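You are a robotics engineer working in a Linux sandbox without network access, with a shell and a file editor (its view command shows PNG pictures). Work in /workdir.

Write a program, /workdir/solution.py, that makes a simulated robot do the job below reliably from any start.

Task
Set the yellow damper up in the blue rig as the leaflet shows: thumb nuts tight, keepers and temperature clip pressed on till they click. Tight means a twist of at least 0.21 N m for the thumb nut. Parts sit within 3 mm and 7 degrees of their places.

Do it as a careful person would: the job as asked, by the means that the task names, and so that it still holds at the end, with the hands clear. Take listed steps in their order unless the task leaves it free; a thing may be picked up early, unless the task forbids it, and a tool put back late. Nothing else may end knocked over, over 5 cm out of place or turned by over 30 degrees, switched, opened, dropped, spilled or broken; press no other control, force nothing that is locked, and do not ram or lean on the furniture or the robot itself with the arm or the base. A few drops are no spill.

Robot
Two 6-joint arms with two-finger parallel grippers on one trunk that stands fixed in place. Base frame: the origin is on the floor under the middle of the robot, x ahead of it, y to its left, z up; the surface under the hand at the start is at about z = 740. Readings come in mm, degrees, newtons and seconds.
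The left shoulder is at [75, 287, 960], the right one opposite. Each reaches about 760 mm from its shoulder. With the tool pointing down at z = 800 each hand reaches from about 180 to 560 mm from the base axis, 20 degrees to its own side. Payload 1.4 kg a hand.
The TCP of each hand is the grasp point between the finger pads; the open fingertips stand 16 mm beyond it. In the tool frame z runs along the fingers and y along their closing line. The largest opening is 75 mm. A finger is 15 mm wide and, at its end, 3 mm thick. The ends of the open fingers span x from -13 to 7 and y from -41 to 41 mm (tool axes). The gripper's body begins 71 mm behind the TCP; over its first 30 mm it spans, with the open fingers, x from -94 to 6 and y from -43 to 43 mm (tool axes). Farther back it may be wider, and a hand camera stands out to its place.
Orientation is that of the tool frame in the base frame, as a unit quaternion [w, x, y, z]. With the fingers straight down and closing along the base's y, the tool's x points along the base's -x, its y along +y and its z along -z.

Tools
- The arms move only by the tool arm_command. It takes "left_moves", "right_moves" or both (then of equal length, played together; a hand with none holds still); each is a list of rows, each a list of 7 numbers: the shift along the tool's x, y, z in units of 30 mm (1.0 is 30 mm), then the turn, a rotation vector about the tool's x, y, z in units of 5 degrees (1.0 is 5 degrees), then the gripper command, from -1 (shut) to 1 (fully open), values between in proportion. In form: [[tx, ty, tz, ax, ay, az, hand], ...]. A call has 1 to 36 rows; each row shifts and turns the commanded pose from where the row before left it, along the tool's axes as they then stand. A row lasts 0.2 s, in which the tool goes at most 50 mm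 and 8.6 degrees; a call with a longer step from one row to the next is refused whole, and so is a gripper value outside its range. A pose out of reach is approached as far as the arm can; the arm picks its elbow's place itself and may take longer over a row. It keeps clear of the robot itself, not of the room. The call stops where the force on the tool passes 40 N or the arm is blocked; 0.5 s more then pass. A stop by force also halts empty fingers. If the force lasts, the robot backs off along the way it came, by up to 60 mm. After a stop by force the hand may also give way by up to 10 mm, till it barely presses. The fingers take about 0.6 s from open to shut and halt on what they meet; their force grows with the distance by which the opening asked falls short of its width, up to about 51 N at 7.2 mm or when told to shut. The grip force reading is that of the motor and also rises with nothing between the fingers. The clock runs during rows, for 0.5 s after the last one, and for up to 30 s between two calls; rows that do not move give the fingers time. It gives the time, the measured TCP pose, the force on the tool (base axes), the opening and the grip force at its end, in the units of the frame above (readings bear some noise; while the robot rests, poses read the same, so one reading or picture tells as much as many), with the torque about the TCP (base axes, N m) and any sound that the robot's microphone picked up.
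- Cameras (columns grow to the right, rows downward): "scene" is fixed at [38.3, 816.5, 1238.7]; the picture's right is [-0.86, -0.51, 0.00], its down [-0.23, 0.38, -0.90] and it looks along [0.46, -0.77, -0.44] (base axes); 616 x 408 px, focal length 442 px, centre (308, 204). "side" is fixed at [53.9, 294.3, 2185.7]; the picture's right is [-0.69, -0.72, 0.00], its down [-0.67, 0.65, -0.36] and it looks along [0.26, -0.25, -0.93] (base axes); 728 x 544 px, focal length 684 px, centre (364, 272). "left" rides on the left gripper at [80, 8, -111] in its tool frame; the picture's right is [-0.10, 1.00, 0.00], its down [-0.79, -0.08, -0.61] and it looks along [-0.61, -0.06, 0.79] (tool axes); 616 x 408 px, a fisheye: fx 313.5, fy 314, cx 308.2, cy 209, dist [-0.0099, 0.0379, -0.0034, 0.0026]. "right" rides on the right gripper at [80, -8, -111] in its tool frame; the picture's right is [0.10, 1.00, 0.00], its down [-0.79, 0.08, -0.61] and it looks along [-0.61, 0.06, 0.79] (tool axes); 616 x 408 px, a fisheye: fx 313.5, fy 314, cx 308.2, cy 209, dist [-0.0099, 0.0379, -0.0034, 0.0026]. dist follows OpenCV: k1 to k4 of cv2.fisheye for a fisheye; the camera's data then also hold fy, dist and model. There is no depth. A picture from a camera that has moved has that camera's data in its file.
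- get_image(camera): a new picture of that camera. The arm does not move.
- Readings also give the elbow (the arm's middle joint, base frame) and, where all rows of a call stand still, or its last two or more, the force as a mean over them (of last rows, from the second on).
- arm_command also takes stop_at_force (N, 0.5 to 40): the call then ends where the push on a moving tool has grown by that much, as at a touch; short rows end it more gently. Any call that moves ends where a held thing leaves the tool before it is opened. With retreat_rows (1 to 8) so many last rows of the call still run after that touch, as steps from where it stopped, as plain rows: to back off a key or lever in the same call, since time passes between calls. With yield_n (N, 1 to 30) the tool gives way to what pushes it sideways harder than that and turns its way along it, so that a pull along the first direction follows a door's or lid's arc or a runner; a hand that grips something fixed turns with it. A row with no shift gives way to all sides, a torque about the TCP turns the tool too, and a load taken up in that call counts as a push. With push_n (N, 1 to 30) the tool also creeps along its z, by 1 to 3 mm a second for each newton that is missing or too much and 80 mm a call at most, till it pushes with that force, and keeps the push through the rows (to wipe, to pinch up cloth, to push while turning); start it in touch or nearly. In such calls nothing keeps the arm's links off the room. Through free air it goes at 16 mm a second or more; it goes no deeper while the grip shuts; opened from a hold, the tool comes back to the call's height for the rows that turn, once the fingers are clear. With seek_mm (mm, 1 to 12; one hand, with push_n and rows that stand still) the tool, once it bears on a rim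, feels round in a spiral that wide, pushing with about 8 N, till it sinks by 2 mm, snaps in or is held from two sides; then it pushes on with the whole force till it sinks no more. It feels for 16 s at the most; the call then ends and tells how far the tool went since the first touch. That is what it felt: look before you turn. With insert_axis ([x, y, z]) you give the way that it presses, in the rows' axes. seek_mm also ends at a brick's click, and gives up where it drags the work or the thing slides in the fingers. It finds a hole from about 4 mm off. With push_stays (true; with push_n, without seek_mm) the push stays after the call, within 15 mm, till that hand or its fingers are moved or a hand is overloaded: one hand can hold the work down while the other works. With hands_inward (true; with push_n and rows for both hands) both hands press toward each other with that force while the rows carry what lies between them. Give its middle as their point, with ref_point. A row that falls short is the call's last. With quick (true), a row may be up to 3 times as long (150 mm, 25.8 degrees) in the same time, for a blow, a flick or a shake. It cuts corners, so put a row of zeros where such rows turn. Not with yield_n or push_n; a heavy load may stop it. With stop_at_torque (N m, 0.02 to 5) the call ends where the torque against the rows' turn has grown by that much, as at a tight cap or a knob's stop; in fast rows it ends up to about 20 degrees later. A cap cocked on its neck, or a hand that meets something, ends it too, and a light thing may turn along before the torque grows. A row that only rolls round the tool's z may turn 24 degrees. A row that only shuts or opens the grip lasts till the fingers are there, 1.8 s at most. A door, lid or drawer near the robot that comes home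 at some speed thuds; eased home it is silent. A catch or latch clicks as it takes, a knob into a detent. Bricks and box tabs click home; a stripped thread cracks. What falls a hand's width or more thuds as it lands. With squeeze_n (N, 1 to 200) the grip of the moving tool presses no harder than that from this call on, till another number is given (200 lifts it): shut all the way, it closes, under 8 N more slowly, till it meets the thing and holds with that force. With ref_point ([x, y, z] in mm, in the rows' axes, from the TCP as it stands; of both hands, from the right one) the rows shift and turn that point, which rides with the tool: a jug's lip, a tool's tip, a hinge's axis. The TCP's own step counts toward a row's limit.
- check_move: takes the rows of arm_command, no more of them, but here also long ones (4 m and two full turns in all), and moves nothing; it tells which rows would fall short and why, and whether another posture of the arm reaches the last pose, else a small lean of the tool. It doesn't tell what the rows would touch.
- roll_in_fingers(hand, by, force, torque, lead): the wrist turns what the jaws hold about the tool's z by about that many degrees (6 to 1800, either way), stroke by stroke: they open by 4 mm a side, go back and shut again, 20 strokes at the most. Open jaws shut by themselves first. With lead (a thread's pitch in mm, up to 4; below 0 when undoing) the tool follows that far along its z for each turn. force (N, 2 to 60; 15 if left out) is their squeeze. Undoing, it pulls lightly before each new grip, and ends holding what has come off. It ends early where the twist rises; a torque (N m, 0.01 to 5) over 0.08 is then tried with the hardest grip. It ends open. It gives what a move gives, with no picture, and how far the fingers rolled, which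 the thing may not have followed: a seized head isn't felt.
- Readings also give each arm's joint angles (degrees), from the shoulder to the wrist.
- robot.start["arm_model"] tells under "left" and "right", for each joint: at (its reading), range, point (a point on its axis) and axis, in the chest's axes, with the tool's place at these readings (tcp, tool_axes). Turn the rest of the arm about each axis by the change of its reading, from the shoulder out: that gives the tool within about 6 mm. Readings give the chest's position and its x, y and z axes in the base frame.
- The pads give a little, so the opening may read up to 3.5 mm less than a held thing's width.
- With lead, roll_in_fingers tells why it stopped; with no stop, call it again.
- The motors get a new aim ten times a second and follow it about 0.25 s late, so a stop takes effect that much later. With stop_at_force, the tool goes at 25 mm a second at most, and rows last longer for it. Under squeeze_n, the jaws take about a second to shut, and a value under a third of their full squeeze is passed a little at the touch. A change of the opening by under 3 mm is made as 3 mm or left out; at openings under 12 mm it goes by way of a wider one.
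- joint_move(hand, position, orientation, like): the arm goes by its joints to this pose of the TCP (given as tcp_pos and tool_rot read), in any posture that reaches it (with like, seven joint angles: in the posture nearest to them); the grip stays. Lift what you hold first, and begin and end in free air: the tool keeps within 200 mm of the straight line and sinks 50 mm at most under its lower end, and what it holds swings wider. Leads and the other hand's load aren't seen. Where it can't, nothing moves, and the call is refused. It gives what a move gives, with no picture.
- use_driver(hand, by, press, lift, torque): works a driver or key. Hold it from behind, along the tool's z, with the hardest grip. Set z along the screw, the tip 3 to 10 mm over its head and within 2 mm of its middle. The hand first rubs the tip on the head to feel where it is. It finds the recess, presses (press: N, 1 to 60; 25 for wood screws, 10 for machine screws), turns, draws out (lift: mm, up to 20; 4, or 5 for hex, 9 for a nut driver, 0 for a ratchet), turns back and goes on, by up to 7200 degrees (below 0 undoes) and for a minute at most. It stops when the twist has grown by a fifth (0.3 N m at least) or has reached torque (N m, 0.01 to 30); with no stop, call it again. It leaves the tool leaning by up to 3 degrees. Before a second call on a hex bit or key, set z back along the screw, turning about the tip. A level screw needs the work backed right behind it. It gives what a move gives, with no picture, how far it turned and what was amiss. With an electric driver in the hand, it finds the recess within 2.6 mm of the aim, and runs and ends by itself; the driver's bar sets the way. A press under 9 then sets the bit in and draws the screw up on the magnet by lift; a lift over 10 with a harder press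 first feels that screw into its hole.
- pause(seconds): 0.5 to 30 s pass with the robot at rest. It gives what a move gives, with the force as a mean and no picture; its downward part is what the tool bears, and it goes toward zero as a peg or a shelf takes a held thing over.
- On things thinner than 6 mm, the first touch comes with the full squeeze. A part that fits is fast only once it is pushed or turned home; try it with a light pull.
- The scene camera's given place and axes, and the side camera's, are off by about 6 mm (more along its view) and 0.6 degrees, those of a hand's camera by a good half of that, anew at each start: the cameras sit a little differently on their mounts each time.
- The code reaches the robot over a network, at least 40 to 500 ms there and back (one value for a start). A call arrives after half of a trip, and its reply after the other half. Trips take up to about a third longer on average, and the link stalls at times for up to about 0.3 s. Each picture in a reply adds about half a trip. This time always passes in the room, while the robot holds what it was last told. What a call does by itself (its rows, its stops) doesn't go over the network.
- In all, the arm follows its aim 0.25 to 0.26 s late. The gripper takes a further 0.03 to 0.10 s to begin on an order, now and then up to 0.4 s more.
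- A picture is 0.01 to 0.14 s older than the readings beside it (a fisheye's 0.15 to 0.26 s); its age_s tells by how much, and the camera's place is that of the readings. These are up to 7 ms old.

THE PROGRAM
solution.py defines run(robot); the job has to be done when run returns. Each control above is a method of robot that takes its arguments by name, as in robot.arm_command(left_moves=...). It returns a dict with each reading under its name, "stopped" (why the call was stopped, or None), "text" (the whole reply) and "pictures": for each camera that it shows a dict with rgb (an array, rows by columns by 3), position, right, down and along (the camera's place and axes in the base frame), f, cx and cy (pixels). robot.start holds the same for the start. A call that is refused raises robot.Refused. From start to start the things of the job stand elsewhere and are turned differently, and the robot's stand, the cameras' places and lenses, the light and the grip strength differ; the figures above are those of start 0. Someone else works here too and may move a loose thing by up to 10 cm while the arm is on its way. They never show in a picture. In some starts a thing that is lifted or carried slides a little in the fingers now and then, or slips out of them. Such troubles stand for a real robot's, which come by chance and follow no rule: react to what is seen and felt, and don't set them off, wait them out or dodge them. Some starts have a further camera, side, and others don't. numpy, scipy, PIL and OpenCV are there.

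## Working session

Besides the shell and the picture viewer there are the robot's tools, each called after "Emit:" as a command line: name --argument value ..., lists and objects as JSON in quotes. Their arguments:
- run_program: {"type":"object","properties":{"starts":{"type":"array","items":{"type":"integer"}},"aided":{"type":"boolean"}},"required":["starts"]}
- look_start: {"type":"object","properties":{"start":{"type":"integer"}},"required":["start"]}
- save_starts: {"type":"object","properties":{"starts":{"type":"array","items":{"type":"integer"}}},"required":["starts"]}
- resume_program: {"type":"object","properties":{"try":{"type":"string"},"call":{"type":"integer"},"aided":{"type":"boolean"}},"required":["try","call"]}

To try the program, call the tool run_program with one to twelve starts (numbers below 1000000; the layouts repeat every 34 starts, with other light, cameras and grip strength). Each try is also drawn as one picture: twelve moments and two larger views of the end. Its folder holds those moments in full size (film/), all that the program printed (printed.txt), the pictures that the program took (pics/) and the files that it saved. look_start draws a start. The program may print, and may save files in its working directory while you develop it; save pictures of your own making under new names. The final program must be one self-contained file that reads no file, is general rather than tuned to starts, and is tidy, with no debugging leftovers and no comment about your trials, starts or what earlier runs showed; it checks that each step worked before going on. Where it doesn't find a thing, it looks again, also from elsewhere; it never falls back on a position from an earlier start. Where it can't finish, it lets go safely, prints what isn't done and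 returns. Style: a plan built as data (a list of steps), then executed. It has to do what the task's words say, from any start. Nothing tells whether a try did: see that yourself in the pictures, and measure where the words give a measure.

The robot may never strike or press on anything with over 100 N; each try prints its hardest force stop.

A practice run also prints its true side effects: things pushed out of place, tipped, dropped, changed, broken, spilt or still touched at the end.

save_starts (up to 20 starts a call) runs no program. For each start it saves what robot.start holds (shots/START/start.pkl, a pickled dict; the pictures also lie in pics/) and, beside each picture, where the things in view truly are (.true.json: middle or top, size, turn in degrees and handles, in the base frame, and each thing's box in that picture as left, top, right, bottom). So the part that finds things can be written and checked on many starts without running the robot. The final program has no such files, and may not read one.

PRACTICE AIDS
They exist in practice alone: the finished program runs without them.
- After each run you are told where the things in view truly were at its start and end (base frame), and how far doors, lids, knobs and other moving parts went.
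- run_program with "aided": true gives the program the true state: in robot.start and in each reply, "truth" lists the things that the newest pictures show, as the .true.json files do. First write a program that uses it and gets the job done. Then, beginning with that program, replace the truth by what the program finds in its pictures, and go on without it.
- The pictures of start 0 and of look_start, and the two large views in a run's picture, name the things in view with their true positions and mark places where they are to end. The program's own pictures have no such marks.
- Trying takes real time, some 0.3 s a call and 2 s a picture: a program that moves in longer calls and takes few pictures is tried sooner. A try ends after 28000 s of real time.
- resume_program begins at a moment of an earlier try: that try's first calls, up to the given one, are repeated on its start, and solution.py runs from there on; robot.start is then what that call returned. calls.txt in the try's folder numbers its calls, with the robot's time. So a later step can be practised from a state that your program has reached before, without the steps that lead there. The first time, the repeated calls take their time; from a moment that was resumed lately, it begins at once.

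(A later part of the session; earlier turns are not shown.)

```bash
cd /workdir && cat src/l_fitter.py
```

```text
# ---------------------------------------------------------------- fitting the parts

ATTEMPTS = 6
HOPS = [(0, 0), (-2.5, 0), (2.5, 0), (0, 2.5), (0, -2.5), (0, 0), (-5, 0), (5, 0)]  # outward, sideways
PUSHES = (18, 26, 34, 42, 50, 58)                                                   # N
LONG = 100                                                                          # mm from a part's middle
THREAD_PITCH, MOST_TURNING = 1.5, 2600
TIGHT = 0.42  # N m, twice what the task asks


@dataclass
class Grip:
    hand: Hand
    thing: Thing
    taken: np.ndarray  # the thing's pose in the tool frame when the fingers shut, or since it last slid
    width: float

    def __post_init__(self):
        self.held, self.origin = self.taken, self.thing.pose

    @property
    def pose(self):
        return self.hand.pose @ self.held

    @property
    def holds(self):
        return self.hand.opening == 0 and self.hand.width > max(self.width - 4, 2)

    @property
    def grasps(self):
        return Grasps(self.thing.kind, [inverse(self.held)], [self.width], [0])

    def tool_for(self, pose):
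        return pose @ inverse(self.held)

    def check(self):
        if not self.holds:
            raise Setback("it slipped out of the fingers")
        self.thing.pose = self.pose


def tolerances(kind, sideways, upward):
    """How closely a part has to be brought to a pose, along and about the three axes."""
    extent = np.abs(kind.shape.points).max(0)
    spin = 3 if kind.symmetry == ROUND else np.clip(57 * sideways / extent[:2].max(), 0.25, 1)
    return np.r_[sideways, sideways, upward, np.clip(70 / extent[1::-1], 0.6, 1.5), spin]


class Fitter(Bench):
    def __init__(self, robot):
        super().__init__(robot)
        self.grip = self.doubtful = None
        self.shunned = []

    def carry_out(self, step):
        """Does a step, starting it anew after each setback. Returns whether it is done."""
        self.shunned = []
        for _ in range(ATTEMPTS):
            try:
                self.put_right(step)
                self.fit(step)
                return True
            except Setback as setback:
                print(f"{step.label}: {setback}")
                note("SETBACK", str(setback))
        return False

    def fit(self, step):
        thing, transfer = self.choose(step)
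        while not transfer.final:
            self.set_down(self.take_hold(thing, transfer), transfer.target)
            thing, transfer = self.choose(step)
        on_pins = step.carries(thing)
        grip = self.take_hold(thing, transfer)
        goal = shifted(grip.pose, (step.seat[2] - grip.pose[2, 3]) * Z)
        if not on_pins or step.finish == "screw" and not self.catches_thread(grip, transfer.stroke):
            goal = self.thread_on(grip, step, transfer)
        {"rest": self.lower, "click": self.press_home, "screw": self.screw_down}[step.finish](grip, step, goal, transfer)
        self.let_go(grip)
        self.confirm(thing, step, self.goal_on_bases(step, transfer.target), grip.hand)

    def choose(self, step):
        """The part for a step, the leftmost first as the steps go from left to right, and how to move it."""
        if not any(thing.kind is step.kind for thing in self.loose):
            self.search(TOP)
        things = [thing for thing in self.loose if thing.kind is step.kind]
        for thing in sorted(things, key=lambda thing: (not step.carries(thing), -thing.pose[1, 3])):
            transfer = plan_transfer(self.hands, thing, step, self.terrain(thing), self.shunned)
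            if transfer:
                note("==", step.label, transfer.hand.name, transfer.cost, transfer.width, transfer.final, transfer.stroke, "pitch",
                     -np.degrees(np.arcsin((thing.pose @ transfer.grasp)[2, 0])), "at", apply(transfer.grasp, FINGER_END), thing.pose[:3, 3])
                return thing, transfer
        raise Setback("no hand can take it" if things else "it is nowhere to be seen")

    def put_right(self, step):
        """After a setback: frees the hand, and finds the part again."""
        grip, hand = self.grip, self.working
        if grip and grip.holds and not step.carries(Thing(step.kind, grip.pose)):
            hand.relax()
            self.put_aside(grip)
        elif grip:
            self.let_go(grip)
        if self.doubtful:
            self.find_again(self.doubtful, step)
            self.doubtful = None

    def find_again(self, thing, step):
        place = thing.pose[:3, 3]
        if thing in self.loose:
            self.loose.remove(thing)
        if step.carries(thing):
            views = self.inspect_on_rig(self.nearest_hand(place), thing)
            heights = np.arange(step.seat[2], step.entry + 3, 3)
            tries = [Thing(thing.kind, shifted(thing.pose, (z - place[2]) * Z)) for z in heights]
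            fits = [fit_edges(views, [one.body], one.pose[:3, 3], (1, 1, 2, 1, 1, 1), self.bodies(), (4, 2, 2)) for one in tries]
            best = np.argmax([fit.support for fit in fits])
            note("on pins?", [round(fit.support, 2) for fit in fits])
            if fits[best].support > 0.4:
                self.loose.append(Thing(thing.kind, nudged(tries[best].pose, fits[best].step)))
                return
        self.search(place[:2, None] + (-150, 150))
        if thing.kind in self.missing():
            self.search(TOP)

    def take_hold(self, thing, transfer):
        hand, kind = transfer.hand, thing.kind
        hand.opening = min(transfer.width + 2 * GAP, FULL_OPENING)
        self.travel(hand, shifted(thing.pose @ transfer.grasp, 30 * Z))
        view, self.doubtful = hand.look(), thing
        spin = 0 if kind.symmetry == ROUND else 60 / kind.shape.reach
        near, wide = covariance((0.8, 0.8, 0.6, 0, 0, spin)), covariance((5, 5, 0.6, 0, 0, 4 * spin))
        fit = surest_fit([view], thing, thing.pose[:3, 3], near, wide, self.bodies(thing))
        seen = nudged(thing.pose, fit.step)
        note("pick look", view, [(kind.shape, seen)], fit)
        if fit.support < kind.plainly or thing.apart(seen) > 8:
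            raise Setback("it isn't where it was")
        tool = seen @ transfer.grasp
        self.shunned.append((hand, tool))
        self.grip = grip = Grip(hand, thing, inverse(transfer.grasp), transfer.width)
        for lift, tolerance in ((14, (1.2, 1.2, 4, 2, 2, 1.5)), (0, (1.2, 1.2, 1.3, 1.5, 1.5, 1.5))):
            hand.slide(shifted(tool, lift * Z), hold=1)
            hand.home_in(shifted(tool, lift * Z), FINGER_END, tolerance)
        hand.set_grip(0, 1)
        note("shut", hand.width, transfer.width, difference(hand.pose @ frame(FINGER_END), tool @ frame(FINGER_END)))
        if abs(hand.width + 1 - transfer.width) > 3.5:
            hand.set_grip(min(transfer.width + 2 * GAP, FULL_OPENING), 2)
            raise Setback("the fingers didn't shut on it as they should")
        pinch = inverse(hand.pose) @ tool @ frame(FINGER_END)
        squared = np.r_[-pinch[1, 3] * Y, np.degrees(np.cross(pinch[:3, 1], Y))]
        grip.held = grip.taken = nudged(inverse(hand.pose) @ seen, squared, pinch[:3, 3])
        grip.width = hand.width
        return grip

    def carry(self, grip, pose):
        """Lifts the held thing and takes it to a pose."""
        grip.hand.slide(shifted(grip.hand.pose, 30 * Z), 6)
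        grip.check()
        self.travel(grip.hand, grip.tool_for(pose), grip)

    def set_down(self, grip, pose):
        self.carry(grip, shifted(pose, 20 * Z))
        self.sight_held(grip.hand.look(), grip)
        self.dip_onto(grip, pose, 3, 1.0)
        self.let_go(grip)
        grip.thing.pose, self.doubtful = frame((*grip.thing.pose[:2, 3], pose[2, 3]), pose[:3, :3]), None

    def put_aside(self, grip):
        """Sets the held thing down on the table wherever that is easiest."""
        terrain, grasps = self.terrain(grip.thing), grip.grasps
        places = [grip.origin, *resting_places(grip.thing.kind, terrain, [grip.origin[:3, 3]])]
        costs = np.array([grasp_costs(grip.hand, grasps, place, terrain)[:, 0] for place in places])
        place, turned = np.unravel_index(costs.argmin(), costs.shape)
        self.set_down(grip, places[place] @ grasps.poses[turned, 0] @ grip.held)

    def let_go(self, grip):
        hand = grip.hand
        hand.relax()
        grip.thing.pose, self.grip = grip.pose, None
        hand.set_grip(min(grip.width + 2 * GAP + 1, FULL_OPENING), 2)
        hand.slide(shifted(hand.pose, 30 * Z), 6)

    def sight_held(self, view, grip):
        """Finds how the thing sits in the fingers. Returns whether it has slid."""
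        grip.check()
        tool, thing = grip.hand.pose, Thing(grip.thing.kind, grip.hand.pose @ grip.taken)
        about = apply(tool, FINGER_END)
        near, wide = covariance((0.8, 0.5, 0.8, 0.5, 1.5, 0.5), tool), covariance((4, 0.5, 4, 1, 8, 1), tool)
        fit = surest_fit([view], thing, about, near, wide)
        grip.held = inverse(tool) @ nudged(thing.pose, fit.step, about)
        note("held", view, [(thing.kind.shape, grip.pose)], fit)
        slid = norm(fit.step[:3]) > 3 or norm(fit.step[3:]) > 5
        if slid:
            grip.taken = grip.held
        return slid

    def sight_base(self, view, rig, base):
        """Finds how far a placed part has shifted within its play."""
        others = [(shape, rig @ pose) for shape, pose in self.bodies(base)[1:]]
        pose = rig @ base.pose
        fit = fit_edges([view], [(base.kind.shape, pose)], pose[:3, 3], (1, 0.5, 0, 0, 0, 1), others, (4, 2, 2))
        if fit.support > 0.3:
            base.pose = inverse(rig) @ nudged(pose, fit.step)
        note("base", view, [(base.kind.shape, rig @ base.pose)], fit)

    def goal_on_bases(self, step, target):
        """The target, moved along with the parts that carry it."""
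        bases = [thing for thing in self.placed if thing.kind in step.bases]
        if not bases:
            return target
        seats = np.array([next(other.seat for other in STEPS if other.kind is base.kind) for base in bases])
        shifts = (np.array([base.pose[:3, 3] for base in bases]) - seats) * (1, 1, 0)
        spin = np.degrees(np.polyfit(seats[:, 1], -shifts[:, 0], 1)[0]) if len(bases) > 1 else 0
        return nudged(target, np.r_[shifts.mean(0), 0, 0, spin])

    def sight_goal(self, grip, step, target):
        """From one picture: where the held thing has to go, as the arm's readings have it."""
        view = grip.hand.look()
        if self.sight_held(view, grip):
            grasps = Grasps(step.kind, [inverse(step.goal) @ grip.tool_for(target)], [grip.width], [0])
            if np.isinf(goal_costs(grip.hand, grasps, step, self.terrain(grip.thing))[0][0, 0]):
                raise Setback("it has slid too far in the fingers")
        rig = self.sight_rig(view)
        for base in self.placed:
            if base.kind in step.bases:
                self.sight_base(view, rig, base)
        return rig @ self.goal_on_bases(step, target)

    def hover(self, grip, pose, sideways, upward):
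        tool = grip.tool_for(pose)
        grip.hand.slide(tool, hold=1)
        grip.hand.home_in(tool, grip.held[:3, 3], tolerances(grip.thing.kind, sideways, upward))

    def dip_onto(self, grip, pose, depth, sideways=0.45):
        """From just above, lowers the held thing through a pose. Returns how far below it it got."""
        hand, point = grip.hand, grip.held[:3, 3]
        line = hand.dip_line(point)[0]
        self.hover(grip, shifted(pose, -3.5 * line), 1.0, 2)
        hand.home_in(grip.tool_for(shifted(pose, (pose[2, 3] - max(grip.pose[2, 3], pose[2, 3] + 1.5)) * line)), point,
                     tolerances(grip.thing.kind, sideways, 1.5))
        before = difference(grip.pose, pose)
        sunk = pose[2, 3] - hand.dip(point, pose[2, 3] - depth)
        note("dip", before[:3] + before[2] * line, before[2:], "->", difference(grip.pose, pose)[:3], hand.force)
        return sunk

    def thread_on(self, grip, step, transfer):
        """Starts a held thing on its pins. Returns its goal, as the arm's readings have it."""
        hand, target, lift = grip.hand, transfer.target, step.entry - step.seat[2]
        self.carry(grip, shifted(target, (lift + 12) * Z))
        self.hover(grip, shifted(self.sight_goal(grip, step, target), (lift + 6) * Z), 1.5, 3)
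        for hop in HOPS:
            goal = self.sight_goal(grip, step, target)
            goal = shifted(goal, turn(Z, heading(hand.side, apply(inverse(hand.base), goal[:3, 3]))) @ (*hop, 0))
            sunk = self.dip_onto(grip, shifted(goal, lift * Z), 8)
            if self.catches_thread(grip, transfer.stroke) if step.finish == "screw" else sunk > 4:
                return goal
            hand.slide(grip.tool_for(shifted(goal, (lift + 7) * Z)))
        raise Setback("it wouldn't go on")

    def lower(self, grip, step, goal, transfer):
        """Slides a thing down its pins."""
        if step.kind is DAMPER:  # its eyes are much wider than the pins
            self.hover(grip, shifted(goal, 6 * Z), 1, 2)
            self.dip_onto(grip, self.sight_goal(grip, step, transfer.target), 3)
        else:
            grip.hand.slide(grip.tool_for(shifted(goal, (step.drop - 2) * Z)), 4, 2, touching=True)
        note("down", difference(grip.pose, goal), grip.hand.force)

    def press_home(self, grip, step, goal, transfer):
        """Presses a thing on, harder each time, till it clicks."""
        hand = grip.hand
        hand.heard = ""
        if grip.pose[2, 3] > goal[2, 3] + 4:
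            hand.slide(grip.tool_for(goal), 3, 2, touching=True)
        joints = hand.joints
        note("down", difference(grip.pose, goal), grip.hand.force)
        for force in PUSHES:
            hand.push(joints, force, grip.held[:3, 3])
            note("push", force, hand.heard, difference(grip.pose, goal), hand.force)
            if "snap" in hand.heard or "click" in hand.heard:
                return
            grip.check()
        raise Setback("it didn't click")

    def catches_thread(self, grip, stroke):
        """Gives a nut a first turn on its pin, and tries it with a light pull."""
        hand, centre = grip.hand, grip.pose[:3, 3]
        lead = 3 * leads_to_press(hand.side, hand.joints + hand.offsets, grip.held[:3, 3])
        hand.wheel(hand.pose, centre, 0, -min(stroke, 45), touching=True, lead=lead, may_stop=True, stop_at_torque=TIGHT)
        low = grip.pose[2, 3]
        hand.slide(shifted(hand.pose, 10 * Z), hold=2, touching=True)
        note("pulled", grip.pose[2, 3] - low, grip.pose[:3, 3] - centre)
        return grip.pose[2, 3] - low < 3.5

    def screw_down(self, grip, step, goal, transfer):
        """Turns a nut that has caught its thread, stroke by stroke, till two strokes running stop at the twist."""
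        hand, stroke, turned, stops = grip.hand, transfer.stroke, 0, 0
        first = min(grip.pose[2, 3], step.entry - 1) - step.seat[2]
        while turned < MOST_TURNING:
            left = max(first - THREAD_PITCH * turned / 360, 0)
            nut = shifted(goal, left * Z)
            tool, centre = grip.tool_for(nut), nut[:3, 3]
            hand.relax()
            hand.set_grip(grip.width + 2 * GAP, 1)
            hand.wheel(tool, centre, wrap(yaw_of(grip.pose) - yaw_of(nut)), 0, hold=2)
            hand.set_grip(0, 1)
            grip.check()
            stopped = hand.wheel(tool, centre, 0, -stroke, 7.5 if left > 1 else 2.5 if stops else 4, touching=True,
                                 may_stop=True, stop_at_torque=TIGHT)
            angle = abs(wrap(yaw_of(nut) - yaw_of(grip.pose)))
            turned += angle
            stops = stops + 1 if stopped and "torque" in stopped else 0
            note("stroke", angle, stopped, turned, hand.torque, grip.pose[:3, 3] - centre, hand.heard)
            if stops > 1 and angle < 30:
                return
        raise Setback("it doesn't get tight")

    def set_right(self, view):
        """Corrects a view's pose by the rig that it shows."""
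        view.pose = inverse(self.sight_rig(view)) @ view.pose
        return view

    def inspect_on_rig(self, hand, thing):
        """Two views of a thing on the rig: from two sides, or of the two ends of a long one."""
        reach = thing.kind.shape.reach
        ends = [(0, reach - 20, 20), (0, 20 - reach, 20)] if reach > LONG else [(0, 0, 10)]
        return [self.set_right(view) for end in ends for view in self.inspect(hand, apply(thing.pose, end), 2 // len(ends))]

    def confirm(self, thing, step, goal, hand):
        """Checks by sight that a thing sits in its place."""
        thing.pose = goal
        play = (1.5, 1.5, 3, 0.5, 0.5, 1.5) if thing.kind.symmetry < ROUND else (0.7, 0.7, 3, 0.5, 0.5, 0)
        for from_afar in (thing.kind.shape.reach > LONG, True):
            views = self.inspect_on_rig(hand, thing) if from_afar else [self.set_right(hand.look())]
            fit = fit_edges(views, [thing.body], goal[:3, 3], play, self.bodies(thing))
            for view in views:
                note("after", view, [(thing.kind.shape, nudged(goal, fit.step))], fit)
            if fit.support > thing.kind.plainly and norm(fit.step[:2]) < 3 and abs(fit.step[2]) < 2.5:
                thing.pose, self.doubtful = nudged(goal, fit.step * (1, 1, 0, 0, 0, 1)), None
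                self.loose.remove(thing)
                self.placed.append(thing)
                return
        raise Setback("it doesn't sit in its place")

    def stand_down(self, step):
        """Lets go of anything still held, and takes the hands clear."""
        self.doubtful = None
        for _ in range(3):
            with contextlib.suppress(Setback):
                self.put_right(step)
                self.park()
                return
```

```bash
cd /workdir && cat src/a_geom.py src/b_arm.py src/c_shape.py
```

```text
import contextlib
import copy
import functools
import itertools
from dataclasses import dataclass, field

import cv2
import numpy as np
from scipy import ndimage
from scipy.optimize import least_squares
from scipy.spatial.transform import Rotation

# ---------------------------------------------------------------- geometry (mm, degrees)

X, Y, Z = np.eye(3)


def turn(axis, degrees):
    """Rotation matrix about a unit axis."""
    return cv2.Rodrigues(np.radians(degrees) * np.asarray(axis, float))[0]


def frame(position=(0, 0, 0), rotation=None):
    """A 4 x 4 pose."""
    pose = np.eye(4)
    pose[:3, 3] = position
    if rotation is not None:
        pose[:3, :3] = rotation
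    return pose


def flat(x, y, z, yaw=0.0):
    """An upright pose."""
    return frame((x, y, z), turn(Z, yaw))


def inverse(pose):
    return frame(-pose[:3, :3].T @ pose[:3, 3], pose[:3, :3].T)


def apply(pose, points):
    return np.asarray(points, float) @ pose[:3, :3].T + pose[:3, 3]


def shifted(pose, shift):
    return frame(pose[:3, 3] + shift, pose[:3, :3])


def nudged(pose, step, about=None):
    """The pose moved by step = (shift, rotation vector), turning about a point."""
    about = pose[:3, 3] if about is None else about
    rotation = turn(step[3:], 1.0)
    return frame(rotation @ (pose[:3, 3] - about) + about + step[:3], rotation @ pose[:3, :3])


def rotation_vector(rotation):
    return np.degrees(Rotation.from_matrix(rotation).as_rotvec())


def difference(pose, origin):
    """The step that nudges origin onto pose."""
    return np.r_[pose[:3, 3] - origin[:3, 3], rotation_vector(pose[:3, :3] @ origin[:3, :3].T)]


def yaw_of(pose):
    return np.degrees(np.arctan2(pose[1, 0] - pose[0, 1], pose[0, 0] + pose[1, 1]))


def tilt_of(pose):
    return np.degrees(np.arccos(np.clip(pose[2, 2], -1, 1)))


def wrap(degrees, period=360.0):
    return (degrees + period / 2) % period - period / 2


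def norm(vector):
    return np.linalg.norm(vector, axis=-1)


# ---------------------------------------------------------------- arm kinematics

SIDES = {"left": 1.0, "right": -1.0}
LOWEST = np.array([-148.0, -88.0, 13.8, -88.0, 2.0, -118.0])
HIGHEST = np.array([173.0, 118.0, 175.0, 88.0, 178.0, 118.0])
UPPER_ARM, FOREARM, FOREARM_BEND, WRIST_LINK = 264.0, np.hypot(245, 60), np.arctan2(60, 245), 74.0
WRIST_IN_TOOL = np.array([-44.0, 0.0, -166.3])


def dot(first, second):
    return (first * second).sum(-1, keepdims=True)


def shoulder(side):
    return np.array([60.0, 300.0 * side, 960.0])


def skeleton(side, joints):
    """For joint angles (..., 6): the tool's poses, a point on each joint's axis, and those axes."""
    q1, q2, q3, q4, q5, q6 = np.moveaxis(np.radians(joints)[..., None], -2, 0)
    out = X * np.cos(q1) - side * Y * np.sin(q1)
    across = np.cross(Z, out)

    def raised(angle):
        return out * np.sin(angle) + Z * np.cos(angle)

    base = shoulder(side) + 20 * out
    elbow = base + UPPER_ARM * raised(q2)
    cuff = elbow + FOREARM * raised(q2 + q3 - FOREARM_BEND)
    link, back = raised(q2 + q3 + q4), raised(q2 + q3 + q4 + np.pi / 2)
    wrist = cuff + WRIST_LINK * link
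    z = link * np.sin(q5) - side * across * np.cos(q5)
    x = back * np.cos(q6) - side * np.cross(z, back) * np.sin(q6)
    poses = np.zeros(x.shape[:-1] + (4, 4))
    poses[..., :3, :] = np.stack([x, np.cross(z, x), z, wrist - WRIST_IN_TOOL[0] * x - WRIST_IN_TOOL[2] * z], -1)
    poses[..., 3, 3] = 1
    return (poses, np.stack([base - 20 * out, base, elbow, cuff, wrist, wrist], -2),
            np.stack([0 * out - side * Z, across, across, across, -side * back, -side * z], -2))


def forward(side, joints):
    return skeleton(side, joints)[0]


def backward(side, poses):
    """Joint angles for tool poses (..., 4, 4). Out of reach, the elbow comes out overstretched."""
    x, z = poses[..., :3, 0], poses[..., :3, 2]
    reach = poses[..., :3, 3] + WRIST_IN_TOOL[0] * x + WRIST_IN_TOOL[2] * z - shoulder(side)
    radius = norm(reach[..., :2])[..., None]
    out = reach * (1, 1, 0) / radius
    pitch = np.arctan2(dot(z, out), z[..., 2:]) % (2 * np.pi)
    q5 = np.arccos(np.clip(-side * dot(z, np.cross(Z, out)), -1, 1))
    far, high = radius - 20 - WRIST_LINK * np.sin(pitch), reach[..., 2:] - WRIST_LINK * np.cos(pitch)
    cosine = (far ** 2 + high ** 2 - UPPER_ARM ** 2 - FOREARM ** 2) / (2 * UPPER_ARM * FOREARM)
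    bend = np.arccos(np.clip(cosine, -1, 1)) - np.maximum(cosine - 1, 0)
    q2 = np.arctan2(far, high) - np.arctan2(FOREARM * np.sin(bend), UPPER_ARM + FOREARM * np.cos(bend))
    q3 = bend + FOREARM_BEND
    back = out * np.cos(pitch) - Z * np.sin(pitch)
    q6 = -side * np.arctan2(dot(np.cross(back, x), z), dot(back, x))
    q1 = -side * np.arctan2(out[..., 1:2], out[..., :1])
    return np.degrees(np.concatenate([q1, q2, q3, pitch - q2 - q3, q5, q6], -1))


def slack(joints):
    """Degrees to the nearest joint limit, or to where the upper arm leans on the chest."""
    room = np.minimum(joints - LOWEST, HIGHEST - joints)
    room[..., 1] = np.minimum(room[..., 1], joints[..., 1] + 22)
    room[..., 2] = np.minimum((joints[..., 2] - LOWEST[2] - 8) / 2, HIGHEST[2] - joints[..., 2])
    return room.min(-1)


def trunk_gap(poses):
    """How far tool poses in the base frame are from where the arm refuses to go."""
    balls = np.array([(73, 0, -127, 13), (-22, 0, -35, 42), (-30, 0, -84, 58)])
    centres = poses[..., ::2, :3] @ balls[:, :3].T + poses[..., ::2, 3:] - ((172,), (871,))
    return (np.linalg.norm(np.maximum(centres, 0), axis=-2) - balls[:, 3]).min(-1)


def jacobian(side, joints, point):
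    """How a point of the tool shifts (mm) and turns (degrees) for a degree of each joint."""
    pose, points, axes = skeleton(side, joints)
    return np.c_[np.radians(np.cross(axes, apply(pose, point) - points)), axes].T


def gravity_torques(side, joints):
    """About what each joint bears of the arm's own weight (N m)."""
    poses, points, axes = skeleton(side, joints)
    centres = [(points[..., j, :] + points[..., j + 1, :]) / 2 for j in (1, 2, 3)]
    centres += [points[..., 4, :] + along * poses[..., :3, 2] for along in (20, 80)]
    torques = np.zeros(np.shape(joints))
    for last, (mass, centre) in enumerate(zip((1.4, 1.0, 0.45, 0.4, 0.7), centres), 2):
        moments = np.cross(centre[..., None, :] - points, -9.81e-3 * mass * Z)
        torques[..., :last] += dot(moments, axes)[..., :last, 0]
    return torques


def pointing(yaw=0.0, pitch=0.0):
    """Tool rotation: fingers down, then swung by pitch toward the heading yaw."""
    return turn(Z, yaw) @ turn(Y, -pitch) @ np.diag([-1.0, 1.0, -1.0])


def heading(side, position):
    """The direction from the shoulder to a place."""
    offset = np.asarray(position)[:2] - shoulder(side)[:2]
    return np.degrees(np.arctan2(offset[1], offset[0]))


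# ---------------------------------------------------------------- shapes

class Shape:
    """Boxes and cylinders, with the edges of them that show in a picture."""

    def __init__(self, spacing=2.0):
        self.spacing = spacing
        self.boxes, self.cylinders, self.outlines = [], [], []
        self.points, self.tangents = np.zeros((0, 3)), np.zeros((0, 3))

    def _add(self, points, tangents):
        self.points = np.vstack([self.points, points])
        self.tangents = np.vstack([self.tangents, np.broadcast_to(tangents, points.shape)])
        return self

    def _along(self, length):
        count = max(2, int(length / self.spacing))
        return (np.arange(count) + 0.5) / count

    def line(self, start, end):
        start, span = np.array(start, float), np.subtract(end, start)
        return self._add(start + self._along(norm(span))[:, None] * span, span / norm(span))

    def path(self, corners):
        for start, end in zip(corners, corners[1:]):
            self.line(start, end)
        return self

    def rectangle(self, xs, ys, z):
        return self.path([(xs[i], ys[j], z) for i, j in ((0, 0), (1, 0), (1, 1), (0, 1), (0, 0))])

    def circle(self, centre, radius, axis=2):
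        angles = 2 * np.pi * self._along(max(2 * np.pi * radius, 12 * self.spacing))[:, None]
        u, v = np.eye(3)[(axis + 1) % 3], np.eye(3)[(axis + 2) % 3]
        return self._add(centre + radius * (u * np.cos(angles) + v * np.sin(angles)),
                         v * np.cos(angles) - u * np.sin(angles))

    def box(self, xs, ys, zs, edges="top sides"):
        self.boxes.append(np.array([xs, ys, zs], float).T)
        if "top" in edges:
            self.rectangle(xs, ys, zs[1])
        if "foot" in edges:
            self.rectangle(xs, ys, zs[0])
        if "sides" in edges:
            for x, y in itertools.product(xs, ys):
                self.line((x, y, zs[0]), (x, y, zs[1]))
        return self

    def cylinder(self, centre, radius, span, edges="top sides", axis=2):
        """centre: the two coordinates across the axis; span: the two ends along it."""
        foot, top = (np.insert(np.array(centre, float), axis, end) for end in span)
        self.cylinders.append((foot, radius, span[1] - span[0], axis))
        if "top" in edges:
            self.circle(top, radius, axis)
        if "foot" in edges:
            self.circle(foot, radius, axis)
        if "sides" in edges:
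            self.outlines.append((foot + self._along(span[1] - span[0])[:, None] * (top - foot),
                                  radius, np.eye(3)[axis]))
        return self

    @property
    def reach(self):
        """How far the shape goes from its origin."""
        return norm(self.points).max()

    def edges(self, eye):
        """Points and tangents of all edges, with the cylinders' outlines as seen from eye."""
        points, tangents = [self.points], [self.tangents]
        for spine, radius, axis in self.outlines:
            toward = eye - spine[0]
            toward = toward - (toward @ axis) * axis
            distance = norm(toward)
            if distance > 1.5 * radius:
                cosine = radius / distance
                across = np.cross(axis, toward) * np.sqrt(1 - cosine ** 2)
                for side in (1, -1):
                    points.append(spine + (toward * cosine + side * across) * cosine)
                    tangents.append(np.broadcast_to(axis, spine.shape))
        return np.vstack(points), np.vstack(tangents)

    def hides(self, eye, points, grow=-0.25):
        """Which of the points lie behind the solids, grown by a margin, as seen from eye."""
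        rays = points - eye
        rays = np.where(np.abs(rays) < 1e-9, 1e-9, rays)
        hidden = np.zeros(len(points), bool)
        for low, high in self.boxes:
            first, second = (low - grow - eye) / rays, (high + grow - eye) / rays
            enter, leave = np.minimum(first, second).max(1), np.maximum(first, second).min(1)
            hidden |= (enter < leave) & (enter < 1) & (leave > 0)
        for foot, radius, length, axis in self.cylinders:
            across = [(axis + 1) % 3, (axis + 2) % 3]
            start, step = (eye - foot)[across], rays[:, across]
            a, b = (step * step).sum(1), step @ start
            root = np.sqrt(np.maximum(b * b - a * (start @ start - (radius + grow) ** 2), 0))
            first = (foot[axis] - grow - eye[axis]) / rays[:, axis]
            second = (foot[axis] + length + grow - eye[axis]) / rays[:, axis]
            enter = np.maximum(np.minimum(first, second), (-b - root) / a)
            leave = np.minimum(np.maximum(first, second), (-b + root) / a)
            hidden |= (enter < leave) & (enter < 1) & (leave > 0)
        return hidden

    def skin(self, spacing):
        """Points all over the solids' surfaces."""
        def steps(low, high):
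            return np.linspace(low, high, int(np.ceil((high - low) / spacing)) + 1)

        faces = []
        for box, axis in itertools.product(self.boxes, range(3)):
            lines = [box[:, axis] if other == axis else steps(*box[:, other]) for other in range(3)]
            faces.append(np.stack(np.meshgrid(*lines), -1).reshape(-1, 3))
        for foot, radius, length, axis in self.cylinders:
            rims = [(radius, along) for along in steps(0, length)]
            rims += itertools.product(steps(0, radius)[:-1], (0, length))
            for size, along in rims:
                angles = steps(0, 2 * np.pi * size) / max(size, 1e-9)
                faces.append(foot + np.insert(size * np.c_[np.cos(angles), np.sin(angles)], axis, along, 1))
        return np.vstack(faces)

    def distance(self, points):
        """How far each point is from the solids (negative inside)."""
        nearest = np.full(points.shape[:-1], np.inf)
        gaps = [np.maximum(low - points, points - high) for low, high in self.boxes]
        for foot, radius, length, axis in self.cylinders:
            offset = points - foot
            gaps.append(np.stack([norm(np.delete(offset, axis, -1)) - radius,
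                                  np.abs(offset[..., axis] - length / 2) - length / 2], -1))
        for gap in gaps:
            nearest = np.minimum(nearest, norm(np.maximum(gap, 0)) + np.minimum(gap.max(-1), 0))
        return nearest
```

```bash
cd /workdir && cat src/d_models.py src/d_parts.py src/e_view.py
```

```text
# ---------------------------------------------------------------- the rig and the hand

TABLE = 740.0
PLATE = np.array([[-88.0, 58.0], [-243.0, 247.4]])
FULL_OPENING = 75.0


def rig_shape():
    """The rig; x = 0 is the damper's axis and z = 0 the table."""
    rig = Shape(2.5).box(*PLATE, (2, 12), "top foot")
    rig.box(PLATE[0] + (2, -2), PLATE[1] + (2, -2), (0, 14), "")
    rig.box((-22.2, 22.2), (126.2, 230.4), (12, 18.4), "top")
    rig.box((-31.4, 31.4), (-150.2, -81.7), (12, 18.3), "top")
    rig.box((-75.3, -31), (-118.1, -97.7), (12, 18.3), "")
    rig.path([(-33, -118.1, 18.4), (-75.3, -118.1, 18.4), (-75.3, -97.7, 18.4), (-33, -97.7, 18.4)])
    rig.box((-28, 28), (-243, -163), (12, 61.5), "")
    rig.rectangle((-40.1, -27.6), (156.8, 217.3), 14.3).rectangle((-15.3, 15.3), (-233.1, -172.5), 62.4)
    rig.spacing = 1.2
    for x, y in itertools.product((-75.9, 46.3), (-230.9, 235.2)):
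        rig.circle((x, y, 16.6), 4.1)
    for dowel in ((0, 214), (0, 188), (17, -131), (-17, -131)):
        rig.cylinder(dowel, 3.9, (20, 41.6))
    for post in ((34, 27), (-34, 27)):
        rig.cylinder(post, 3.8, (18, 100.6), "top").cylinder(post, 8.1, (12, 18), "top")
    for stud in ((-66, 92), (-66, -108)):
        rig.cylinder(stud, 6.9, (12, 33), "top").cylinder(stud, 2.9, (33, 50.3))
    return rig


def finger_outlines():
    """The open fingers' outlines as their camera sees them, in the tool frame."""
    fingers = Shape(1.5)
    for side in (-1, 1):
        for outline in ([(-7.2, 0.5, 14), (-14.7, 0.5, 7), (-42.2, 0.5, -35)],
                        [(6, 3.7, 11), (7.6, 6.8, -13.5), (7.4, 20.2, -45)]):
            fingers.path([(x, side * (FULL_OPENING / 2 + y), z) for x, y, z in outline])
    fingers.spacing = 0.25
    for side in (-1, 1):
        fingers.line((4, side * 38.0, 18.7), (4, side * 40.0, 18.7))
    return fingers


def finger_pieces(opening):
    """Corners of the convex pieces of the fingers and of their rack, in the tool frame."""
    levels = [(17, -8, 6, 3.5), (-13.5, -28, 8, 7), (-62, -60, 10, 27)]  # z, back, front, thickness
    pieces = [np.array([(x, side * (opening / 2 + y), z) for z, back, front, thickness in pair
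                        for x in (back, front) for y in (0, thickness)])
              for pair in zip(levels, levels[1:]) for side in (-1, 1)]
    return pieces + [np.array(list(itertools.product((-60, 10), (y, y + 25), (-56, -100))), float)
                     for y in np.arange(-62.5, 60, 25)]


def finger_skin():
    """Points on the inner and outer faces of the finger on the +y side, as if the grip were shut."""
    inner, outer = [], []
    for z in (17, 12, 7, 1, -5, -11, -18, -25, -32, -40, -48, -56, -64):
        back, front, thickness = (np.interp(-z, (-17, 13.5, 62), ends) for ends in ((-8, -28, -60), (6, 8, 10), (3.3, 7, 27)))
        for x in np.linspace(back, front, int((front - back) / (5 if z > -15 else 8)) + 2):
            inner += [(x, 0, z)] * (z > -20)
            outer.append((x, thickness, z))
    return np.array(inner), np.array(outer)


RIG = rig_shape()
INNER_FACE, OUTER_FACE = finger_skin()
PEDESTAL = Shape().box((150, 165), (-700, 700), (TABLE, 865), "")  # the robot's, in the base frame
GRIPPER_BODY = Shape().box((-96, 10), (-45, 45), (-110, -56), "").box((-60, 10), (-62, 62), (-100, -60), "")
CAMERA_BODY = Shape().box((-13, 13), (-21, 21), (-24, 8), "")
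HOUSING = np.vstack([GRIPPER_BODY.skin(16), apply(frame((80, 0, -111), turn(Y, -38)), CAMERA_BODY.skin(14)),
                     np.linspace((10, 0, -125), (80, 0, -120), 6),
                     Shape().cylinder((-44, 0), 36, (-200, -110), "").skin(24)])


# ---------------------------------------------------------------- the parts (z = 0 at the bottom)

def ring(radius, bore, height, bevel, foot=0.6):
    shape = Shape(1.2).cylinder((0, 0), radius, (foot, height - 0.1), "foot sides")
    return shape.circle((0, 0, height), radius - bevel).circle((0, 0, height), bore)


def block(xs, ys, height, holes, pin_top):
    """A block with dowel holes and an upright pin at the origin."""
    shape = Shape(1.5).box(xs, ys, (0.2, height), "top foot sides")
    for hole in holes:
        shape.circle((*hole, height), 4.2)
    return shape.cylinder((0, 0), 4.9, (height, pin_top - 0.2), "sides").circle((0, 0, pin_top), 3.8)


def bush_shape():
    return ring(14.2, 5.1, 27.2, 0.35, 20).cylinder((0, 0), 10.35, (2, 20), "foot sides")


def keeper_shape():
    return Shape(1.0).cylinder((0, 0), 7.8, (0.5, 13), "foot sides").cylinder((0, 0), 5.9, (13, 14.7), "top")


def damper_shape():
    shape = Shape(1.5)
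    for y in (-125, 125):
        shape.cylinder((0, y), 16.8, (8.6, 27.2), "top foot sides").circle((0, y, 28), 11.8)
    shape.spacing = 2.5
    shape.cylinder((0, 18), 18, (-16.7, 104.9), "top foot sides", 1).cylinder((0, 18), 5.3, (-108, -16.7), "sides", 1)
    return shape.circle((0, 54.6, 18), 18, 1).circle((0, 75.7, 18), 18, 1)


def sensor_shape():
    shape = Shape(1.2)
    for y in (-100, 100):
        shape.cylinder((0, y), 7.3, (5, 11.3), "top").circle((0, y, 11.3), 3.9)
    shape.spacing = 2.0
    shape.box((-8, 8), (-23, 85), (1.7, 14.2), "top foot sides").rectangle((-4.7, 4.7), (-0.2, 60.2), 15.9)
    return shape.cylinder((0, 8), 2.5, (-93, -23), "", 1)


def clip_shape():
    shape = Shape(1.5).box((-22.7, 22.7), (-9.6, 9.6), (26.2, 30.5), "top foot sides")
    for xs in ((-22.7, -19), (19, 22.7)):
        shape.box(xs, (-9.6, 9.6), (0.5, 26.2), "foot sides")
    shape.box((-11.8, 11.8), (-9.6, 9.6), (31, 46), "sides").rectangle((-11.6, 11.6), (-8.2, 8.2), 47.5)
    return shape.circle((-5, 0, 48.3), 1.9).circle((5, 0, 48.3), 1.9)


def stand_shape():
    shape = Shape(2.0).box((-25, 25), (-55, 55), (0.5, 6), "top")
    for y in (-30, 30):
        shape.cylinder((0, y), 8, (6, 19), "").cylinder((0, y), 3.5, (19, 26), "")
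    return shape


def leaflet_shape():
    """The leaflet, which leans back from its foot at x = 0."""
    shape, lean = Shape(4.0), 0.554
    for z in range(0, 280, 20):
        shape.box((lean * z, lean * z + 40), (-210, 210), (z, z + 20), "")
    return shape.path([(100 * lean, -210, 100), (0, -210, 2), (0, 210, 2), (100 * lean, 210, 100)])


def holds(points, axes, width, cost=0.0):
    """Ways to pinch a part: where the fingers' ends meet it, and along which axis. Later points cost more."""
    return [(np.array(point, float), axis, width, cost + 0.25 * rank) for rank, point in enumerate(points) for axis in axes]


def up(x, y, heights):
    return [(x, y, z) for z in heights]


ACROSS, LENGTHWISE = (X, -X), (Y, -Y)
ALL_ROUND = [turn(Z, yaw) @ X for yaw in range(0, 360, 15)]
UPRIGHT = frame()
ROUND = 24


@dataclass(eq=False)
class Kind:
    name: str
    shape: Shape
    colours: tuple             # its colours, as the pictures are sorted into them
    level: float               # the height at which its outline is sought
    symmetry: int = 1          # how many times it repeats in a turn about its z
    holds: list = field(default_factory=list)
    rests: tuple = (UPRIGHT,)  # the poses in which it can lie on the table
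    lookalikes: tuple = (0,)   # the turns after which its outline is about the same
    plainly: float = 0.35      # the share of its edges that pictures confirm at the least


LEAFLET = Kind("leaflet", leaflet_shape(), ("grey", "teal", "blue"), 2)
STAND = Kind("washer stand", stand_shape(), ("grey",), 2, 2)
LOAD_CELL = Kind("load cell", block((-18, 18), (-18, 80), 20, [(0, 41), (0, 67)], 71), ("grey", "purple"), 18, 1,
                 holds([(0, y, 14) for y in (32, 42, 22)], ACROSS, 36) + holds(up(0, 0, (36, 46)), ALL_ROUND, 9.6, 2),
                 lookalikes=(0, 180))
CROSSHEAD = Kind("crosshead", block((-28, 28), (-42, 17), 20, [(-17, -28), (17, -28)], 71), ("red",), 9, 1,
                 holds([(0, y, 14) for y in (-12, -4)], ACROSS, 56) + holds([(0, -12.5, 14)], LENGTHWISE, 59)
                 + holds(up(0, 0, (36, 46)), ALL_ROUND, 9.6, 1), lookalikes=(0, 90, 180, 270))
SPACER = Kind("spacer", ring(14.65, 5.1, 12, 0.6), ("teal",), 8, ROUND, holds(up(0, 0, (9.5, 11, 12.5, 14)), [X], 29))
DAMPER = Kind("damper", damper_shape(), ("yellow", "green", "grey"), 18, 1,
              [hold for roll in range(-24, 25, 8) for hold in holds(
                  [(0, y, 18) - deep * turn(Y, roll) @ Z for y in (25, 35, 45, 55) for deep in (3, -1)],
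                  [turn(Y, roll) @ axis for axis in ACROSS], 36, abs(roll) / 8)])
BUSH = Kind("bush", bush_shape(), ("red",), 18, ROUND, holds(up(0, 0, (24, 26, 28, 30)), [X], 29))
WASHER = Kind("washer", ring(15.7, 5.6, 3.1, 0), ("grey",), 2, ROUND, holds(up(0, 0, (3, 4.5, 6)), [X], 32), plainly=0.17)
NUT = Kind("thumb nut", ring(14.8, 5.5, 15.6, 0.4, 6).cylinder((0, 0), 10, (0, 6), ""), ("yellow",), 8, ROUND,
           holds(up(0, 0, (10, 11.5, 13, 14.5)), [X], 30), plainly=0.3)
SENSOR = Kind("sensor", sensor_shape(), ("purple", "grey"), 8, 1,
              holds([(0, y, z) for y in (20, 5, 35, 50) for z in (10, 13)], ACROSS, 16)
              + holds([(0, -34, z) for z in (10, 12.5)], ACROSS, 5, 8))
KEEPER = Kind("keeper", keeper_shape(), ("grey",), 8, ROUND, holds(up(0, 0, (9.5, 11, 12.5, 14)), [X], 16))
CLIP = Kind("temperature clip", clip_shape(), ("green",), 8, 2,
            holds([(0, y, z) for z in (41, 44) for y in (0, 4)], ACROSS, 24) + holds(up(0, 0, (38, 41)), [Y], 20, 5)
            + holds([(0, y, 24) for y in (2, 4.5)], ACROSS, 45.4, 1) + holds([(0, y, 36.6) for y in (2, 4.5)], (Z, -Z), 21.5, 2),
            (frame((0, 25, 9.8), turn(X, 90)), UPRIGHT))
SADDLE = Kind("saddle", block((-46, 46), (-13, 13), 11.7, [(-34, 0), (34, 0)], 45), ("grey",), 8, 2,
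              holds(up(0, 0, (9.5, 11, 12.5)), [Y], 26) + holds(up(0, 0, (25, 30)), ALL_ROUND[:12], 9.6, 1))
WEIGHT = Kind("weight", ring(24.8, 5.4, 13.2, 0), ("grey",), 8, ROUND, holds(up(0, 0, (9.5, 11, 12.5, 14)), [X], 50))


@dataclass(eq=False)
class Thing:
    kind: Kind
    pose: np.ndarray

    @property
    def body(self):
        return self.kind.shape, self.pose

    def distance(self, points):
        return self.kind.shape.distance(apply(inverse(self.pose), points))

    def overlaps(self, other):
        return other.distance(apply(self.pose, self.kind.shape.points)).min() < -2 or self.apart(other.pose) < 12

    def apart(self, pose):
        """How far its middle is from where it would be at that pose."""
        middle = self.kind.shape.points.mean(0)
        return norm(apply(self.pose, middle) - apply(pose, middle))


# ---------------------------------------------------------------- pictures and edge fitting

TONES = np.array([[0.25, 1, 0.5], [0.5, -1, 0.5], [0.25, 0, -1]], np.float32)  # light, red, yellow


def given_camera_pose(picture):
    axes = np.array([picture["right"], picture["down"], picture["along"]], float).T
    return frame(picture["position"], Rotation.from_matrix(axes).as_matrix())


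def sample(image, pixels, how=cv2.INTER_LINEAR):
    return cv2.remap(image, pixels.astype(np.float32), None, how)


class View:
    """A picture of a hand camera; pose is the camera's (x right, y down, z along)."""

    def __init__(self, picture, pose):
        self.pose = pose
        self.rgb = np.ascontiguousarray(picture["rgb"], np.uint8)
        self.focal = np.array([picture["f"], picture.get("fy", picture["f"])])
        self.centre = np.array([picture["cx"], picture["cy"]])
        self.lens = np.r_[np.asarray(picture["dist"], float)[::-1], 1.0]
        self.free = np.zeros(self.rgb.shape[:2], np.uint8)
        self.free[4:-4, 4:-4] = 1
        self.hand = self.links = self.labels = None

    def project(self, points):
        local = (points - self.pose[:3, 3]) @ self.pose[:3, :3]
        radius = np.maximum(norm(local[..., :2]), 1e-9)
        angle = np.arctan2(radius, local[..., 2])
        bent = angle * np.polyval(self.lens, np.minimum(angle, 1.5) ** 2)
        return self.centre + self.focal * local[..., :2] * (bent / radius)[..., None]

    def rays(self, pixels):
        """The pixels' directions in the camera's axes."""
        offset = (np.asarray(pixels, float) - self.centre) / self.focal
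        bent = np.maximum(norm(offset), 1e-9)
        angle = bent
        for _ in range(8):
            angle = bent / np.polyval(self.lens, angle ** 2)
        return np.concatenate([offset * (np.sin(angle) / bent)[..., None], np.cos(angle)[..., None]], -1)

    def blank_out(self, points, margin):
        """Marks what the points' hull covers as not showing the scene."""
        hull = cv2.convexHull(self.project(points).round().astype(np.int32))
        cv2.fillPoly(self.free, [hull], 0)
        cv2.polylines(self.free, [hull], True, 0, 2 * margin + 1)

    def sees(self, points):
        return sample(self.free, self.project(points)[None], cv2.INTER_NEAREST)[0] > 0

    def visible_edges(self, bodies, others=()):
        """Edge points and tangents of bodies = [(shape, pose)] that nothing hides."""
        eye = self.pose[:3, 3]
        found = [(shape.edges(apply(inverse(pose), eye)), pose) for shape, pose in bodies]
        points = np.vstack([apply(pose, edge[0]) for edge, pose in found])
        tangents = np.vstack([edge[1] @ pose[:3, :3].T for edge, pose in found])
        keep = self.sees(points)
        for group, grow in ((bodies, -0.25), (others, 1.5)):
            for shape, pose in group:
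                back = inverse(pose)
                keep[keep] = ~shape.hides(apply(back, eye), apply(back, points[keep]), grow)
        return points[keep], tangents[keep]

    def edge_profiles(self, points, tangents, reach):
        """For each edge point: its normal's gradient by the point's place, and the contrast
        at half-pixel steps along that normal."""
        pixels = self.project(points)
        slopes = np.stack([(self.project(points + 0.1 * axis) - pixels) / 0.1 for axis in np.eye(3)], -1)
        along = np.einsum("nij,nj->ni", slopes, tangents)
        along /= np.maximum(norm(along), 1e-9)[:, None]
        normals = along[:, ::-1] * (1, -1)
        steps = np.arange(-2 * reach - 4, 2 * reach + 5) / 2
        places = pixels[:, None] + steps[:, None] * normals[:, None]
        tones = sum(sample(self.rgb, places + side * along[:, None], cv2.INTER_CUBIC) @ TONES
                    for side in (-1.0, 0.0, 1.0)) / 3
        contrast = norm(tones[:, 3:] + tones[:, 2:-1] - tones[:, 1:-2] - tones[:, :-3]) / 2
        contrast = (contrast[:, 1:] + contrast[:, :-1]) / (2 * tones[..., 0].mean(1, keepdims=True) + 60)
        contrast *= sample(self.free, places[:, 2:-2], cv2.INTER_NEAREST)
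        return np.einsum("ni,nij->nj", normals, slopes), contrast


def on_level(eye, rays, z):
    """Where rays from eye meet the level z."""
    return eye + rays * ((z - eye[..., 2]) / np.minimum(rays[..., 2], -1e-3))[..., None]


def nearest_edges(contrast, expected, width):
    """For each profile the offset (pixels) of the likeliest edge about expected, and its strength."""
    left, middle, right = contrast[:, :-2], contrast[:, 1:-1], contrast[:, 2:]
    peaks = (middle > left) & (middle >= right) & (left > 0) & (right > 0)
    steps = (np.arange(middle.shape[1]) - middle.shape[1] // 2) / 2
    offsets = steps + (right - left) / np.maximum(2 * middle - left - right, 1e-6) / 4
    strength = peaks * middle ** 2 / (middle ** 2 + 0.12 ** 2)
    score = strength * np.sqrt(middle) * np.exp(-0.5 * ((steps - expected[:, None]) / width) ** 2)
    best = np.arange(len(score)), score.argmax(1)
    return np.where(peaks[best], offsets[best], 0), strength[best]


def covariance(deviations, pose=frame()):
    """The covariance of a six-part step, from its standard deviations along and about a pose's axes."""
    axes = np.kron(np.eye(2), pose[:3, :3])
    return axes * np.maximum(deviations, 1e-3) ** 2 @ axes.T


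@dataclass
class Fit:
    step: np.ndarray         # how the bodies have to be nudged
    information: np.ndarray  # inverse covariance of that step, from the pictures alone
    support: float           # share of the visible edges that the pictures confirm
    count: int               # number of visible edge points


def fit_edges(views, bodies, about, spread, others=(), reaches=(8, 4, 2, 2)):
    """Moves bodies = [(shape, pose)] as one, about a point, until their edges lie on those in
    the views. spread: standard deviations (or the covariance) of the six-part step."""
    prior = np.linalg.inv(spread if np.ndim(spread) == 2 else covariance(spread))
    step, fit = np.zeros(6), Fit(np.zeros(6), np.zeros((6, 6)), 0.0, 0)
    for reach in reaches:
        moved = [(shape, nudged(pose, step, about)) for shape, pose in bodies]
        rows, contrasts = [], []
        for view in views:
            points, tangents = view.visible_edges(moved, others)
            if len(points):
                gradient, contrast = view.edge_profiles(points, tangents, reach)
                rows.append(np.c_[gradient, np.radians(np.cross(points - about - step[:3], gradient))])
                contrasts.append(contrast)
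        if sum(map(len, rows)) < 8:
            return Fit(step, np.zeros((6, 6)), 0.0, 0)
        rows, contrast, change = np.vstack(rows), np.vstack(contrasts), np.zeros(6)
        for width in np.geomspace(reach, max(reach / 3, 0.8), 4):
            offsets, strength = nearest_edges(contrast, rows @ change, width)
            for _ in range(2):
                miss = offsets - rows @ change
                weights = strength / (1 + (miss / width) ** 2) ** 2
                information = (rows.T * weights) @ rows / max(width, 1.5) ** 2
                pull = (rows.T * weights) @ offsets / max(width, 1.5) ** 2
                change = np.linalg.solve(information + prior, pull - prior @ step)
        step = difference(nudged(nudged(frame(about), step), change), frame(about))
        support = np.mean(strength / (1 + (offsets - rows @ change) ** 4))
        fit = Fit(step, information, float(support), len(rows))
    return fit
```

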